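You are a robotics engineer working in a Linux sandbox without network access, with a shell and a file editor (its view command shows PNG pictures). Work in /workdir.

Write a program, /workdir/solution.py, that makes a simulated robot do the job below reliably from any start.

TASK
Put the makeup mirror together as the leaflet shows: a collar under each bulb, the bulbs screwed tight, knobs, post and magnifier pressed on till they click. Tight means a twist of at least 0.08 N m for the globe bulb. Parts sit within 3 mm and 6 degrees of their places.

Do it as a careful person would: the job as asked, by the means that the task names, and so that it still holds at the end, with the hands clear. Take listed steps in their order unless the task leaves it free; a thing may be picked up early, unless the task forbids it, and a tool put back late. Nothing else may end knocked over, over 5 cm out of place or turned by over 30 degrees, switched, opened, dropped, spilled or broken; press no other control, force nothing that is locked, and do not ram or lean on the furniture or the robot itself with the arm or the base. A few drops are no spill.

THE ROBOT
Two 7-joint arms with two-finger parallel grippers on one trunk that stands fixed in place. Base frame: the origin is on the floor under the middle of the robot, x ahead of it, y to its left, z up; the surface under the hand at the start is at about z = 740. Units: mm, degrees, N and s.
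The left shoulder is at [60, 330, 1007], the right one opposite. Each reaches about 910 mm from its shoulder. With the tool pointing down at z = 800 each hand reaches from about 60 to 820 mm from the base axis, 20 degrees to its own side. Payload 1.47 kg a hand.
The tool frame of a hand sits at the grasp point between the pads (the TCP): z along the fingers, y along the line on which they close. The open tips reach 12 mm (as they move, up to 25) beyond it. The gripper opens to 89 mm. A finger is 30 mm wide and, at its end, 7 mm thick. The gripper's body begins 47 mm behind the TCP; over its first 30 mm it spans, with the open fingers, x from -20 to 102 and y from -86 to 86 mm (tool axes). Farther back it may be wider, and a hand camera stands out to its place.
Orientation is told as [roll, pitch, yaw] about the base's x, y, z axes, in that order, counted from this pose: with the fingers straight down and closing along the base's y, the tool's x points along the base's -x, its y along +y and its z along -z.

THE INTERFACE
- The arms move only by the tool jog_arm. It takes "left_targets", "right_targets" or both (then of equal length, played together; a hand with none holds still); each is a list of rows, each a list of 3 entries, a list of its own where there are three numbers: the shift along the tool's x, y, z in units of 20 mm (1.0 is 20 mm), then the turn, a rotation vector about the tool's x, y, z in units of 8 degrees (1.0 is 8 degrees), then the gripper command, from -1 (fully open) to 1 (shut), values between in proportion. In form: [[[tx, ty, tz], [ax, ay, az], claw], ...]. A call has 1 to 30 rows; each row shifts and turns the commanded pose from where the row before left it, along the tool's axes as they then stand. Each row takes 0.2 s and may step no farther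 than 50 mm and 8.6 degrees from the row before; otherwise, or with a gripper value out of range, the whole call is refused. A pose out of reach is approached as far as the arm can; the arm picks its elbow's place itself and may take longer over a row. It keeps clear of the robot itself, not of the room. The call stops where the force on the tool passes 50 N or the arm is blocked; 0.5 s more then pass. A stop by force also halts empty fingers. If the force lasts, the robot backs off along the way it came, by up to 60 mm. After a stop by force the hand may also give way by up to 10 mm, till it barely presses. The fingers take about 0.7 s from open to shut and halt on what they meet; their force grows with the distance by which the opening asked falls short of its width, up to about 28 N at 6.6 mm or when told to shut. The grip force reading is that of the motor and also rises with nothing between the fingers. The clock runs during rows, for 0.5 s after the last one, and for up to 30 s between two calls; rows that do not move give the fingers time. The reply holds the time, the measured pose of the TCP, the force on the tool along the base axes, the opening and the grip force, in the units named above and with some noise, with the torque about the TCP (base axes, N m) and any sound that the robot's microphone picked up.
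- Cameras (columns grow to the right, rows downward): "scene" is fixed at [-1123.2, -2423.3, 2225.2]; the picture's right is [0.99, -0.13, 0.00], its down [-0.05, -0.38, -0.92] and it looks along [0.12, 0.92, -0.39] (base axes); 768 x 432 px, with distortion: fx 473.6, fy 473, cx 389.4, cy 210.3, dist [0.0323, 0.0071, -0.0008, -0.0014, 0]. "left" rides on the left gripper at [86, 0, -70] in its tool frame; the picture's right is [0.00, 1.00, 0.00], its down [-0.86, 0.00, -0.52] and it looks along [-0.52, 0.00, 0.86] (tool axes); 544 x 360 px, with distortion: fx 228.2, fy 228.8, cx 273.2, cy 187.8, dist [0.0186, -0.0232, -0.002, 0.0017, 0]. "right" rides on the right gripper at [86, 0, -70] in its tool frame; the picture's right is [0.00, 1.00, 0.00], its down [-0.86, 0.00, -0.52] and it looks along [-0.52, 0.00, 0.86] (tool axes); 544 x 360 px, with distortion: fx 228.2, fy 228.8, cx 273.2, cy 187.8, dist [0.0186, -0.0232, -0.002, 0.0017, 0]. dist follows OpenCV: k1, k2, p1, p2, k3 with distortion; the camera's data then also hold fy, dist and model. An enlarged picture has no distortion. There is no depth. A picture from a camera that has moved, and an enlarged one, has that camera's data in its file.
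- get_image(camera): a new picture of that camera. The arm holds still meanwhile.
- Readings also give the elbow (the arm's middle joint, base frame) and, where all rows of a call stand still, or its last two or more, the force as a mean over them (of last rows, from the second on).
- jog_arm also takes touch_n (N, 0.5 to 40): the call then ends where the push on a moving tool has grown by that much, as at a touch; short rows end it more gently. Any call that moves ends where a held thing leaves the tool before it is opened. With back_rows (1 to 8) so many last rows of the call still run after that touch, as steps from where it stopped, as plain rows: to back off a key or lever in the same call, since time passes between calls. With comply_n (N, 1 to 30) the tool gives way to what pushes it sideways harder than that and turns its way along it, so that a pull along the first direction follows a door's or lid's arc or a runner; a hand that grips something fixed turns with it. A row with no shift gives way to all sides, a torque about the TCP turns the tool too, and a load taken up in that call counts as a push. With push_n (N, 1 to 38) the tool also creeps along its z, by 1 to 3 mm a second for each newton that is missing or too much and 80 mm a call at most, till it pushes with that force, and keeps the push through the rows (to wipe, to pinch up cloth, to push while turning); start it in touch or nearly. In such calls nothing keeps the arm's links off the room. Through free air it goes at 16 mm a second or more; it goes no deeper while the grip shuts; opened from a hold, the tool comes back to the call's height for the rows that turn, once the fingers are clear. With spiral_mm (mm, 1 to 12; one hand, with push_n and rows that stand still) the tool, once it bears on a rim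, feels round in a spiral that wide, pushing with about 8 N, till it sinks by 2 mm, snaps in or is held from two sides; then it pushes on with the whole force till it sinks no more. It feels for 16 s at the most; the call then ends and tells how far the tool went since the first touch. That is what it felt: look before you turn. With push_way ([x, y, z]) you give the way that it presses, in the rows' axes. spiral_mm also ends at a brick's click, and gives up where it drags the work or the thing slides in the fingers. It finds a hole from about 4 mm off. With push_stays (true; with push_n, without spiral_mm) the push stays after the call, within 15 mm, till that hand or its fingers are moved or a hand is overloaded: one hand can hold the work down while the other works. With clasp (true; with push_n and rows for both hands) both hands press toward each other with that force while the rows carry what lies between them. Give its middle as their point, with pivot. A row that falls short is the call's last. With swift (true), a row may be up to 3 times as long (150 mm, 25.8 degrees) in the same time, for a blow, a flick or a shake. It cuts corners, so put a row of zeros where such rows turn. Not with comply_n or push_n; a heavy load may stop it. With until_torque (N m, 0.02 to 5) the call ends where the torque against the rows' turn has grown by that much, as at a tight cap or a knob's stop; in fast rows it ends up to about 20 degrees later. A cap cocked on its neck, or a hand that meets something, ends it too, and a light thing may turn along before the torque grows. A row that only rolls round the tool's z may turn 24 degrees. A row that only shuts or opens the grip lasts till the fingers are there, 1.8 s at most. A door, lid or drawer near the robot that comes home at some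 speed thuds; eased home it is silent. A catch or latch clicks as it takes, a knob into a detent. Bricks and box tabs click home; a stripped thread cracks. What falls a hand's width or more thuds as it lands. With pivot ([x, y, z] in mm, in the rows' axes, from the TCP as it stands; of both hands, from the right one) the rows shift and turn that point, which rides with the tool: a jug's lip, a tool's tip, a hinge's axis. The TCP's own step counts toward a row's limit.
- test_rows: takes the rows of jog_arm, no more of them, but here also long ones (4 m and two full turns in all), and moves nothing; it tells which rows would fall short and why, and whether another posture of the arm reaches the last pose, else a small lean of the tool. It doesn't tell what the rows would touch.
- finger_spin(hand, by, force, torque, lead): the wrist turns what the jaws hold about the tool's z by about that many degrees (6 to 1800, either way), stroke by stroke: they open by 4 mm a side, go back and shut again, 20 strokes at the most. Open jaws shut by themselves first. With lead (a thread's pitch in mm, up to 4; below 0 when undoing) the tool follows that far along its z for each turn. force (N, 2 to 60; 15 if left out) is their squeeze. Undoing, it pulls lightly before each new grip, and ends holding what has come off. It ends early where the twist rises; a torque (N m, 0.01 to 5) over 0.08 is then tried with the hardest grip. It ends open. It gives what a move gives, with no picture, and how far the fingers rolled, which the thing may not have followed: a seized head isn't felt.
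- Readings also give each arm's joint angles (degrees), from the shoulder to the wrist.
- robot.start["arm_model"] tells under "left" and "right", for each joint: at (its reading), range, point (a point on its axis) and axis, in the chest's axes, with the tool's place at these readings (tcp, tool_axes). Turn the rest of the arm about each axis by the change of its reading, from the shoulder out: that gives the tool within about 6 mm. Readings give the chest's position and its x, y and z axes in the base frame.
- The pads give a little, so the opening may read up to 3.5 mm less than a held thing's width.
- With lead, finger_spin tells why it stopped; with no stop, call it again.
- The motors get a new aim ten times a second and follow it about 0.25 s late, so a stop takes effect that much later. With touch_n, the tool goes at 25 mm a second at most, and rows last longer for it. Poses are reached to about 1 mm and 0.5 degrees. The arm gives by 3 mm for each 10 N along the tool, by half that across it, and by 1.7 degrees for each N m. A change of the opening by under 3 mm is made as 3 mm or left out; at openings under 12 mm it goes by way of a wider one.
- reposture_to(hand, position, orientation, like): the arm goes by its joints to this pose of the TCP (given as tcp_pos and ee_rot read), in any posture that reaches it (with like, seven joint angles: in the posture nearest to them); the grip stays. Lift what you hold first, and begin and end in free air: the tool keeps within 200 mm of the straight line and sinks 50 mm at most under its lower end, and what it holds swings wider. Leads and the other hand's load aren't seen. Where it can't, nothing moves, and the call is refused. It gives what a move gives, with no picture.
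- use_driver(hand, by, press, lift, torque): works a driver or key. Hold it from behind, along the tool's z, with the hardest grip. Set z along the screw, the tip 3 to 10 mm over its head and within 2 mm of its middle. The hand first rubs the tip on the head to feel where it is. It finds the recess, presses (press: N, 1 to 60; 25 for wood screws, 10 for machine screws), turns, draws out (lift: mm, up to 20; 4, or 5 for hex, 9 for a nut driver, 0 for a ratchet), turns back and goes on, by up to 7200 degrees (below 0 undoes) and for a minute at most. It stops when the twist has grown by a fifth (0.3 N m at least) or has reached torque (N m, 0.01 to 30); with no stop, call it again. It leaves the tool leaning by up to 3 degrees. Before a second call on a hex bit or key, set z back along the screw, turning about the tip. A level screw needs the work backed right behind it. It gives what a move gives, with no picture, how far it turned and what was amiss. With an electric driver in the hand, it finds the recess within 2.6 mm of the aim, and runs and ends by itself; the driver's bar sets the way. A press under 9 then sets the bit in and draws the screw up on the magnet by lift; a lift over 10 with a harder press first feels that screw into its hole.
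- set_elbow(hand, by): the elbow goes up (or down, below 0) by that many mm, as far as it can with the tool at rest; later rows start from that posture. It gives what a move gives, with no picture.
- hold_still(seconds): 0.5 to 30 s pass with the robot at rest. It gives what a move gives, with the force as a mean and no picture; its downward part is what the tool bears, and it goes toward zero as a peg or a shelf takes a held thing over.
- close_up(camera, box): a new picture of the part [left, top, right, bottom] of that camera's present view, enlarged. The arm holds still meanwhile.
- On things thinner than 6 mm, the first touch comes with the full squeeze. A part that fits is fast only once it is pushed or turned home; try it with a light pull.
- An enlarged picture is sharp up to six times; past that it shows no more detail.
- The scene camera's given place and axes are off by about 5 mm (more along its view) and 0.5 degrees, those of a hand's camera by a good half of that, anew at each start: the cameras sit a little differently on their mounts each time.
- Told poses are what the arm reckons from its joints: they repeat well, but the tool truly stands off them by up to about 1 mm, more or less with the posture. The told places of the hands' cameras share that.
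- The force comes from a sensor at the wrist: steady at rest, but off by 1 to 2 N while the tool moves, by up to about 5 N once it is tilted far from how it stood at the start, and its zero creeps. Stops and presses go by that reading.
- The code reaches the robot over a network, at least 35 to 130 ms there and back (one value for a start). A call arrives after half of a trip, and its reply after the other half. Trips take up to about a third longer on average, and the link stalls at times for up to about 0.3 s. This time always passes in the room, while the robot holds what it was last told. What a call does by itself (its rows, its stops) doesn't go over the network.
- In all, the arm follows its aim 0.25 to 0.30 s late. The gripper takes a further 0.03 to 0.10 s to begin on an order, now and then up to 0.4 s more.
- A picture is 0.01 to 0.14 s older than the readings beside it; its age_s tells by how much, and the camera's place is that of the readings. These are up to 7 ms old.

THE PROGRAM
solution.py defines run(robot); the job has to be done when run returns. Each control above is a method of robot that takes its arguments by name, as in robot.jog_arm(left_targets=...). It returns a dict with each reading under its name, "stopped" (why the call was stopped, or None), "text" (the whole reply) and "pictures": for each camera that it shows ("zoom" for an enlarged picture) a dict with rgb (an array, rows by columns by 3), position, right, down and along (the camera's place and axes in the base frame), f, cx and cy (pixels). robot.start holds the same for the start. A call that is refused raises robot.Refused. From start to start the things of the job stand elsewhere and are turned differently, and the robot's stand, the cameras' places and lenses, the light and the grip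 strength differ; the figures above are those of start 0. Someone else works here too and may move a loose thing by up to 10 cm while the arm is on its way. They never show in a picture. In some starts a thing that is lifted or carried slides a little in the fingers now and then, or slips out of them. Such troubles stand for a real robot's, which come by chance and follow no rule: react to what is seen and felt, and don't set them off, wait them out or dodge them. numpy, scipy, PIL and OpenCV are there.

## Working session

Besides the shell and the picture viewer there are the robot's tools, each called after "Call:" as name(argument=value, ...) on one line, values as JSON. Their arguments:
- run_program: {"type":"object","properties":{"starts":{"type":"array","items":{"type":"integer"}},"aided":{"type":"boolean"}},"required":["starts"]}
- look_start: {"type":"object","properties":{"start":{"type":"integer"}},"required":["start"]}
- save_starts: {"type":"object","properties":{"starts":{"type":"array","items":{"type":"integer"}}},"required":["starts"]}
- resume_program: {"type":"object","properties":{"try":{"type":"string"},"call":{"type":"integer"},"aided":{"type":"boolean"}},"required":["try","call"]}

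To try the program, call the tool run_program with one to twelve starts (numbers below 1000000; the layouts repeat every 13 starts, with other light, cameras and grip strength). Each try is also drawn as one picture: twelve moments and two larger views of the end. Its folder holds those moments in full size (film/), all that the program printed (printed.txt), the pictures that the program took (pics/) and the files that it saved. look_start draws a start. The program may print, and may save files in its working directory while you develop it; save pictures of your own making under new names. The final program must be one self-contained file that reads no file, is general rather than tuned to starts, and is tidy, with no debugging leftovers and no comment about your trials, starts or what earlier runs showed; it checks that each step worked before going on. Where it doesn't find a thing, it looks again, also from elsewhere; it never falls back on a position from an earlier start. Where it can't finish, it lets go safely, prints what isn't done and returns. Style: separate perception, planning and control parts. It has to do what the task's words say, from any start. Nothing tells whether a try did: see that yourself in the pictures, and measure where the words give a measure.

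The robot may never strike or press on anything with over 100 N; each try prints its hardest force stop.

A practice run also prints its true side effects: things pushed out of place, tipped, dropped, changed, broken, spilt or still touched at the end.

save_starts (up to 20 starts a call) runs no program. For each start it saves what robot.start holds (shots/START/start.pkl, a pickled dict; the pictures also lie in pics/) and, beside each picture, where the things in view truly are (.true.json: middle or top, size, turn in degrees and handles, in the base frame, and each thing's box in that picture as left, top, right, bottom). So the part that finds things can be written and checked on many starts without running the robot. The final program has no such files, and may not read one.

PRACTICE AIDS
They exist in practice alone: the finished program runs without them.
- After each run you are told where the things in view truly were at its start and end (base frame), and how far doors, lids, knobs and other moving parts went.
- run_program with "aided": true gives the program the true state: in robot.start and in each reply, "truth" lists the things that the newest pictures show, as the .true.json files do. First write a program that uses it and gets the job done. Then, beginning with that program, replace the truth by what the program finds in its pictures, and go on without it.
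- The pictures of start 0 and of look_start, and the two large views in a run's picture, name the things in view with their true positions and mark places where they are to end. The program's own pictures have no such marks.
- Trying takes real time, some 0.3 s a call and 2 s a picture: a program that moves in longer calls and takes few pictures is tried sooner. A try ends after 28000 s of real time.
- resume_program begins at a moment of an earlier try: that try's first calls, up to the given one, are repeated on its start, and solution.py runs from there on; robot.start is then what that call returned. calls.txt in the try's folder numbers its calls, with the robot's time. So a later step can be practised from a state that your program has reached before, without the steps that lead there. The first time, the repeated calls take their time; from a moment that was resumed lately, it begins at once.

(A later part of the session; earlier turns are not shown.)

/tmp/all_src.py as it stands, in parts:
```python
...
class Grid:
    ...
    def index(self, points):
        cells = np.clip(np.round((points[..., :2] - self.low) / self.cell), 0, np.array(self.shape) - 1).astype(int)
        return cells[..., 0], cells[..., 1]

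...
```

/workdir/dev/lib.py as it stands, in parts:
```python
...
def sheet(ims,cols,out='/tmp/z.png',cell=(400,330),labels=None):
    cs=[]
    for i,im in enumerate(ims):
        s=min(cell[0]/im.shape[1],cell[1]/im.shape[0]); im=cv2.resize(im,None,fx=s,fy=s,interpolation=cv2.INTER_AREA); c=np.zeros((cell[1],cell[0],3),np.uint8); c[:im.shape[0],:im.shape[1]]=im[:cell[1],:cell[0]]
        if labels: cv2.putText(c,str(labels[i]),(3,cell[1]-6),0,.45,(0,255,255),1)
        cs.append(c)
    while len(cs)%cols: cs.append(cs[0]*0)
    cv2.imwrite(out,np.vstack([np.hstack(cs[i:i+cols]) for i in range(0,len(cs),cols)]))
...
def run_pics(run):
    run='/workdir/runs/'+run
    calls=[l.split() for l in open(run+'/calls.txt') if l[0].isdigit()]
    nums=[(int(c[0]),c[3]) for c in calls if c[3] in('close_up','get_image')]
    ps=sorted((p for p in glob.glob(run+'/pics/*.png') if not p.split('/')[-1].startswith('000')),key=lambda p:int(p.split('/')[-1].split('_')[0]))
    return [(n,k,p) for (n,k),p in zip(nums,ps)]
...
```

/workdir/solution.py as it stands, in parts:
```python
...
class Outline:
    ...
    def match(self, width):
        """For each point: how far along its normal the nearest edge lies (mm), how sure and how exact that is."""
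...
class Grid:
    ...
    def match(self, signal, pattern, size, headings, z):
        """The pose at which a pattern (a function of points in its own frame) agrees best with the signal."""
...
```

```bash
cd /workdir; cat > /tmp/v2.py <<'EOF'
exec(open('/workdir/dev/lib.py').read())
import re
ims,labs,ims2,labs2=[],[],[],[]
for run in sorted(os.path.basename(r) for r in glob.glob('/workdir/runs/02[12]_*')):
    calls=[l.split() for l in open(f'/workdir/runs/{run}/calls.txt') if l[0].isdigit()]
    s=''.join({'reposture_to':'r','hold_still':'h','jog_arm':'j','close_up':'c','get_image':'g'}[c[3]] for c in calls)
    pic={n:p for n,_,p in run_pics(run)}
    both=[m for m in re.finditer(r'hj?c(j{2,})c(?=r)',s)]
    screws=[m for m in both if len(m.group(1))>20]; silent=[m for m in both if len(m.group(1))<=20]
    delivers=[m for m in re.finditer(r'hc(?:j?c{1,3})+j{3,}c(?=r)',s)]
    presses=[re.compile(r'r+hj?c').match(s,m.end()) for m in delivers[6:10]]
    print(run,'placed',len(delivers),'screwed',len(screws),'presses without click',len(silent),'surveys',round(s.count('g')/12,1))
    for m in screws:
        im=cv2.imread(pic[m.end()])[::-1,::-1]; h,w=im.shape[:2]; ims.append(im[:,w//2-h//2:w//2+h//2].copy()); labs.append(run[-4:])
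    for m in presses:
        im=cv2.imread(pic[m.end()])[::-1,::-1]; h,w=im.shape[:2]; ims2.append(im[:,w//2-h//2:w//2+h//2].copy()); labs2.append(run[-4:])
sheet(ims,12,'/tmp/z.png',(125,125),labs); sheet(ims2,12,'/tmp/z2.png',(125,125),labs2)
EOF
python3 /tmp/v2.py; md5sum solution.py runs/021_start2600/solution.py runs/022_start2612/solution.py; grep -nE "open\(|pickle|DBG|truth|print\(" solution.py
```

```text
021_start2600 placed 16 screwed 6 presses without click 0 surveys 1.0
021_start2601 placed 16 screwed 6 presses without click 0 surveys 1.0
164fe6efcde049f7696a1ff2470c6b21  solution.py
164fe6efcde049f7696a1ff2470c6b21  runs/021_start2600/solution.py
164fe6efcde049f7696a1ff2470c6b21  runs/022_start2612/solution.py
1763:                print(f'{seat.kind.name}: {trouble}')
1798:            print('Not done:', ', '.join(f'{count} x {name}' for name, count in undone.items()))
1800:            print('The mirror is put together.')Traceback (most recent call last):
  File "/tmp/v2.py", line 16, in <module>
    im=cv2.imread(pic[m.end()])[::-1,::-1]; h,w=im.shape[:2]; ims2.append(im[:,w//2-h//2:w//2+h//2].copy()); labs2.append(run[-4:])
                      ^^^^^
AttributeError: 'NoneType' object has no attribute 'end'
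```

View /tmp/z.png

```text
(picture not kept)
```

View /tmp/z2.png

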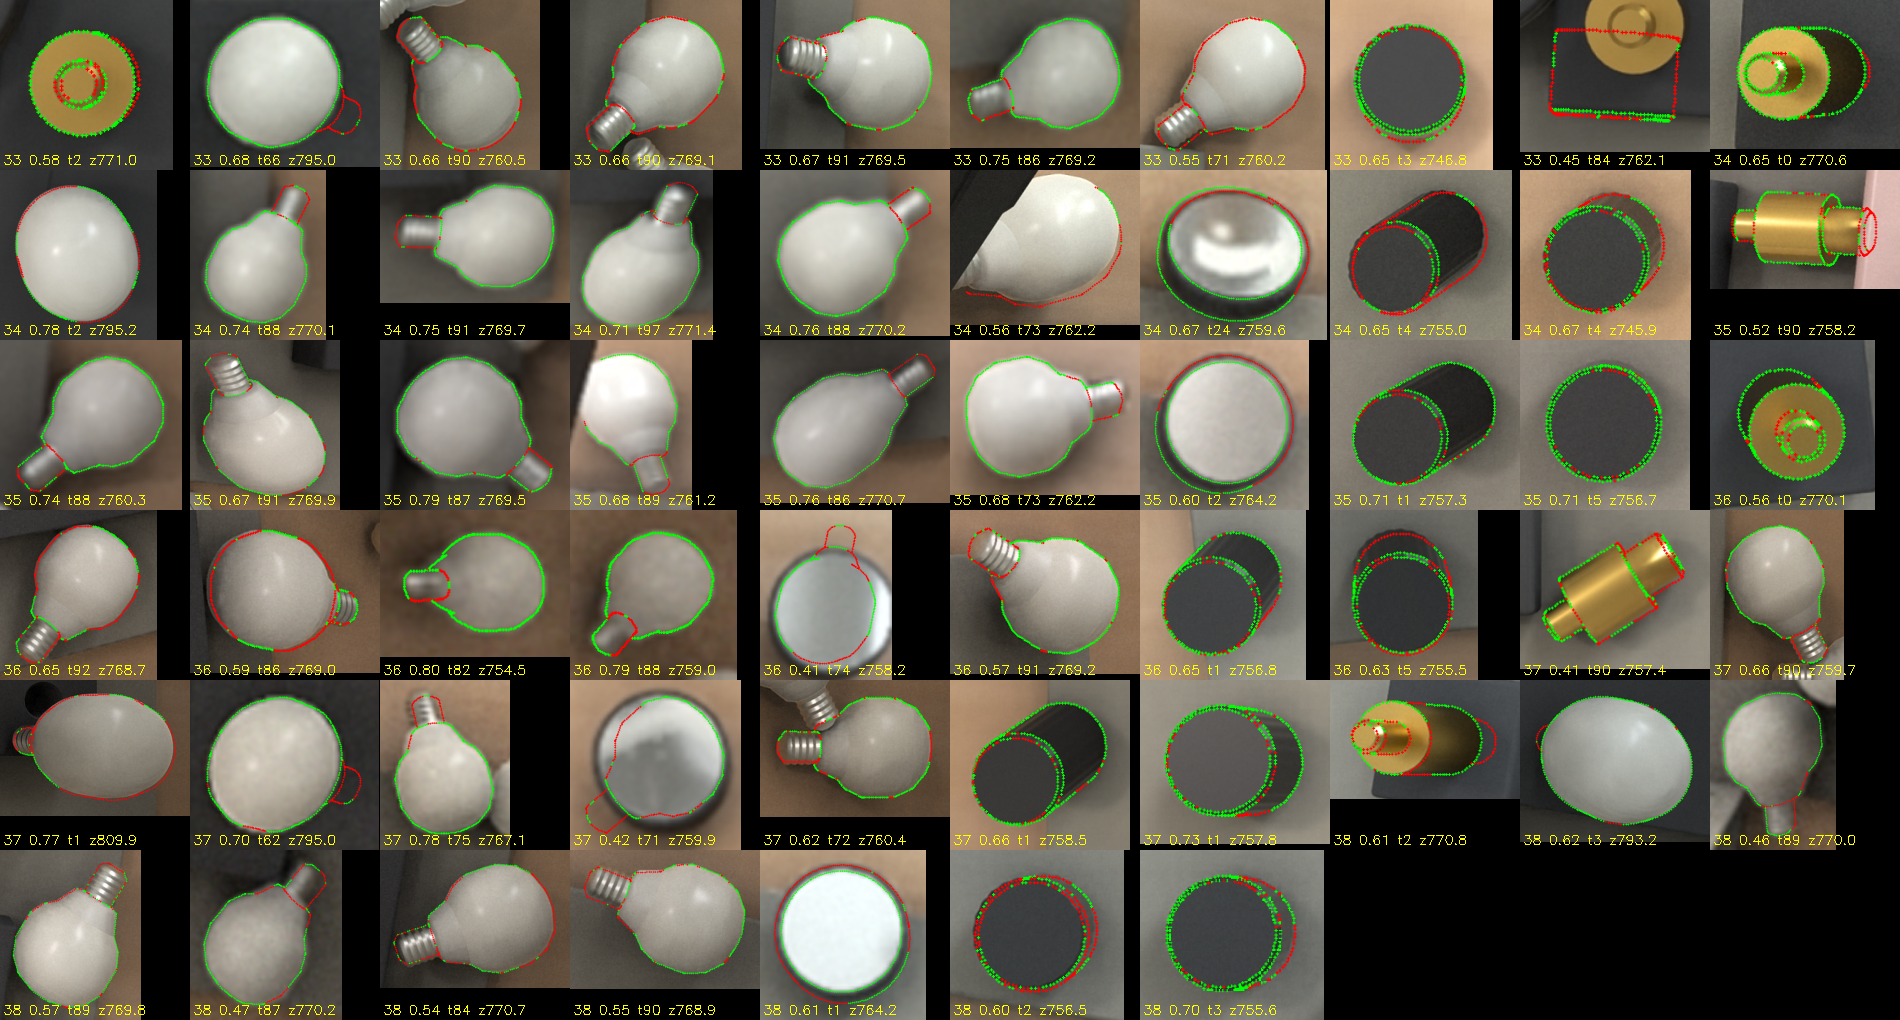

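```bash
cd /workdir; rm -f /tmp/z.png /tmp/z2.png; sed -i "s/re.compile(r'r+hj?c')/re.compile(r'(?:r+h)+j?c')/" /tmp/v2.py; python3 /tmp/v2.py; ls -l /tmp/z.png /tmp/z2.png
```

```text
021_start2600 placed 16 screwed 6 presses without click 0 surveys 1.0
021_start2601 placed 16 screwed 6 presses without click 0 surveys 1.0
021_start2602 placed 16 screwed 6 presses without click 0 surveys 3.0
021_start2603 placed 16 screwed 6 presses without click 1 surveys 1.0
021_start2604 placed 16 screwed 6 presses without click 0 surveys 1.0
021_start2605 placed 16 screwed 6 presses without click 0 surveys 1.0
021_start2606 placed 16 screwed 6 presses without click 0 surveys 1.0
022_start2607 placed 16 screwed 6 presses without click 0 surveys 1.0
022_start2608 placed 16 screwed 6 presses without click 0 surveys 1.0
022_start2609 placed 16 screwed 6 presses without click 0 surveys 2.0
022_start2610 placed 16 screwed 6 presses without click 0 surveys 1.0
022_start2611 placed 16 screwed 6 presses without click 0 surveys 1.0
022_start2612 placed 16 screwed 6 presses without click 0 surveys 1.0
-rw-r--r-- 1 agent agent 1799908 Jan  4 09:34 /tmp/z.png
-rw-r--r-- 1 agent agent 1117717 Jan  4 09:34 /tmp/z2.png
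```

View /tmp/z.png

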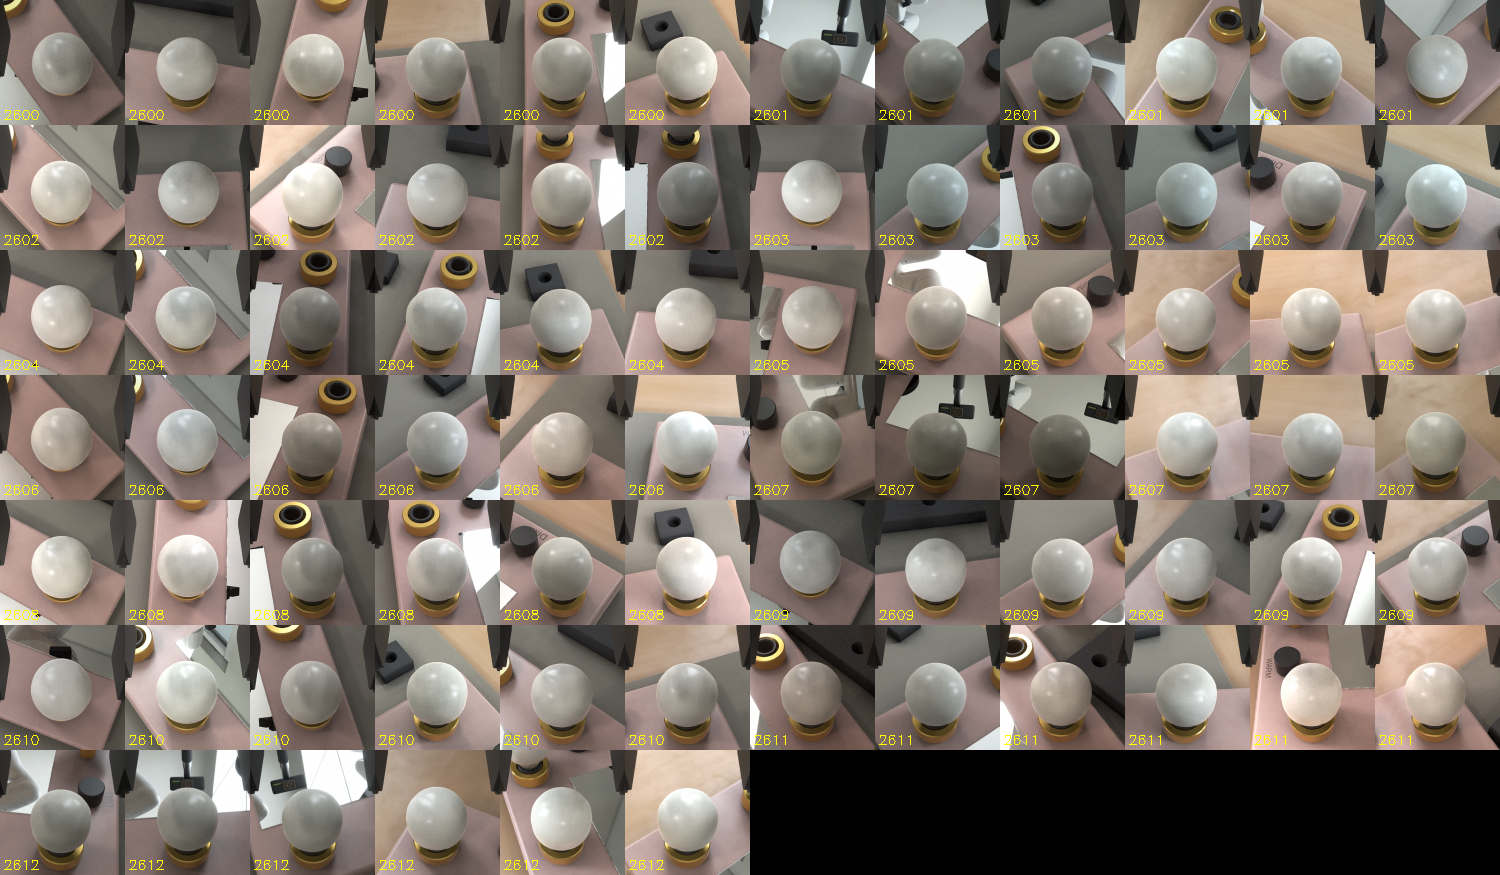

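View /tmp/z2.png

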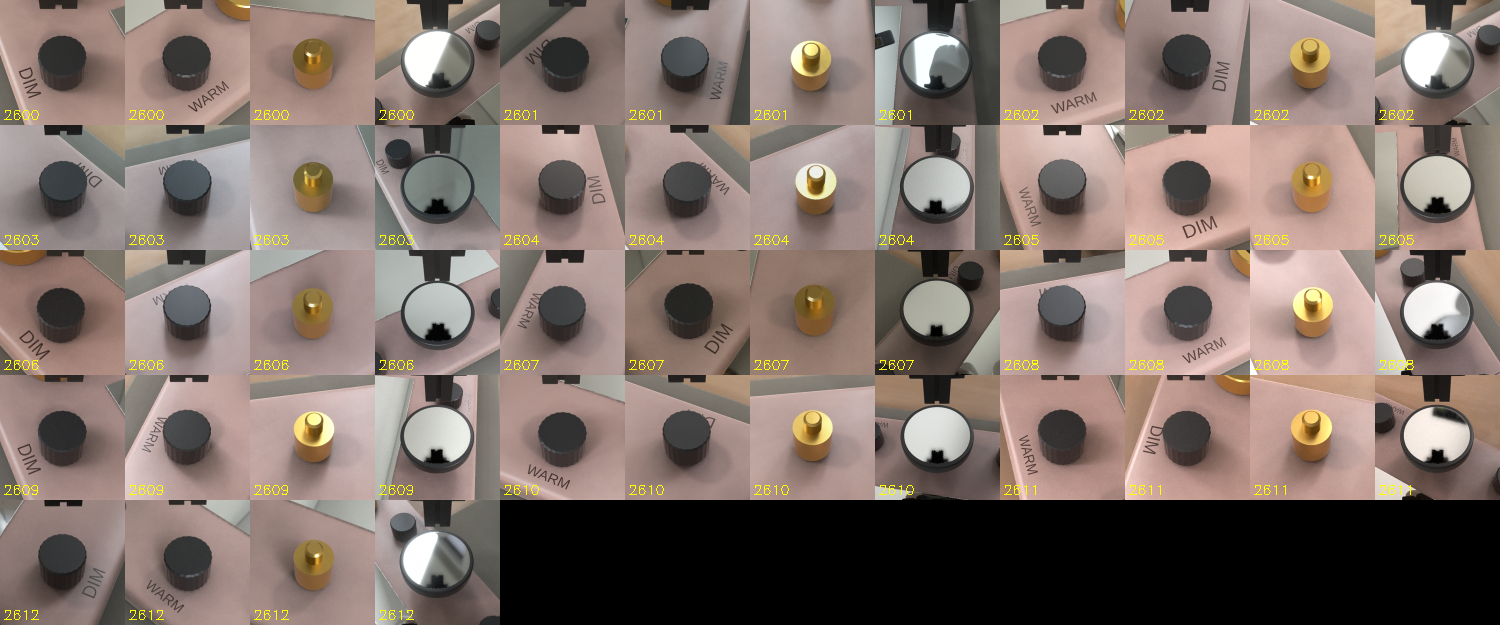

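```bash
cd /workdir; python3 - <<'EOF'
import re
calls=[l.split() for l in open('/workdir/runs/021_start2603/calls.txt') if l[0].isdigit()]
s=''.join({'reposture_to':'r','hold_still':'h','jog_arm':'j','close_up':'c','get_image':'g'}[c[3]] for c in calls)
print('delivers end at',[m.end() for m in re.finditer(r'hc(?:j?c{1,3})+j{3,}c(?=r)',s)])
for m in re.finditer(r'hj?c(j{2,})c(?=r)',s):
    if len(m.group(1))<=20:
        print(m.start(),m.end(),m.group()); print([' '.join(c) for c in calls[m.start():m.end()]])
EOF
```

```text
delivers end at [93, 126, 154, 184, 215, 240, 266, 298, 344, 380, 423, 511, 608, 723, 853, 950]
96 104 hjcjjjjc
['97 155.2 s hold_still', '98 156.6 s jog_arm', '99 156.6 s close_up', '100 159.9 s jog_arm', '101 161.6 s jog_arm', '102 163.4 s jog_arm', '103 164.6 s jog_arm', '104 164.6 s close_up']
```

```bash
cd /workdir; rm -f /tmp/z3.png; cat > /tmp/v3.py <<'EOF'
exec(open('/workdir/dev/lib.py').read())
import re
ims,labs=[],[]
for run in '021_start2600','021_start2606','022_start2609','022_start2610':
    calls=[l.split() for l in open(f'/workdir/runs/{run}/calls.txt') if l[0].isdigit()]
    s=''.join({'reposture_to':'r','hold_still':'h','jog_arm':'j','close_up':'c','get_image':'g'}[c[3]] for c in calls)
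    pic={n:p for n,_,p in run_pics(run)}
    m=[m for m in re.finditer(r'hc(?:j?c{1,3})+j{3,}c(?=r)',s)][10]
    for n in s.index('c',m.start()+2)+1,m.end():
        ims.append(cv2.imread(pic[n])[::-1,::-1].copy()); labs.append(f'{run[-4:]} call {n}')
sheet(ims,4,'/tmp/z3.png',(330,220),labs)
EOF
python3 /tmp/v3.py; ls -l /tmp/z3.png
```

```text
-rw-r--r-- 1 agent agent 799090 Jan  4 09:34 /tmp/z3.png
```

View /tmp/z3.png

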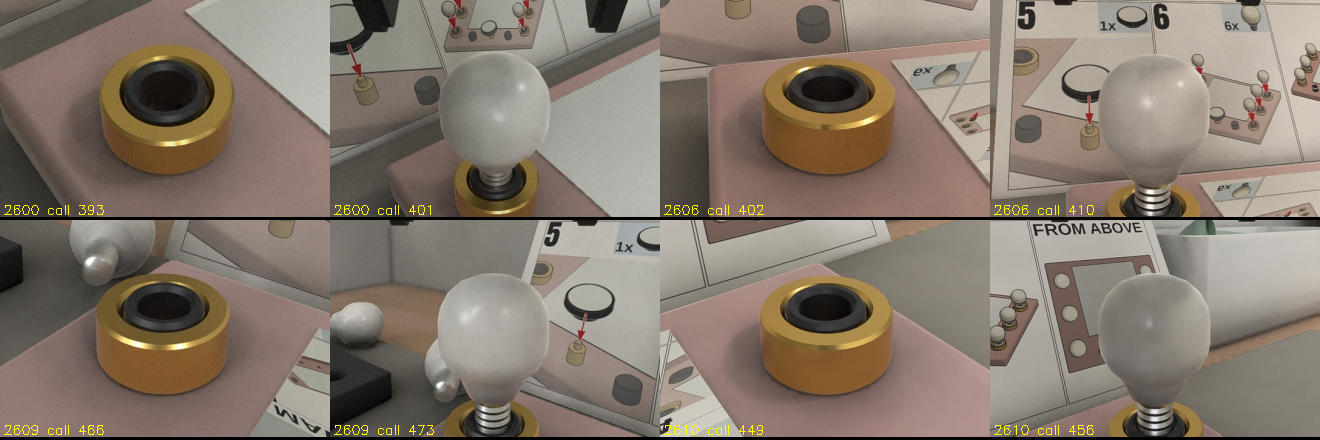

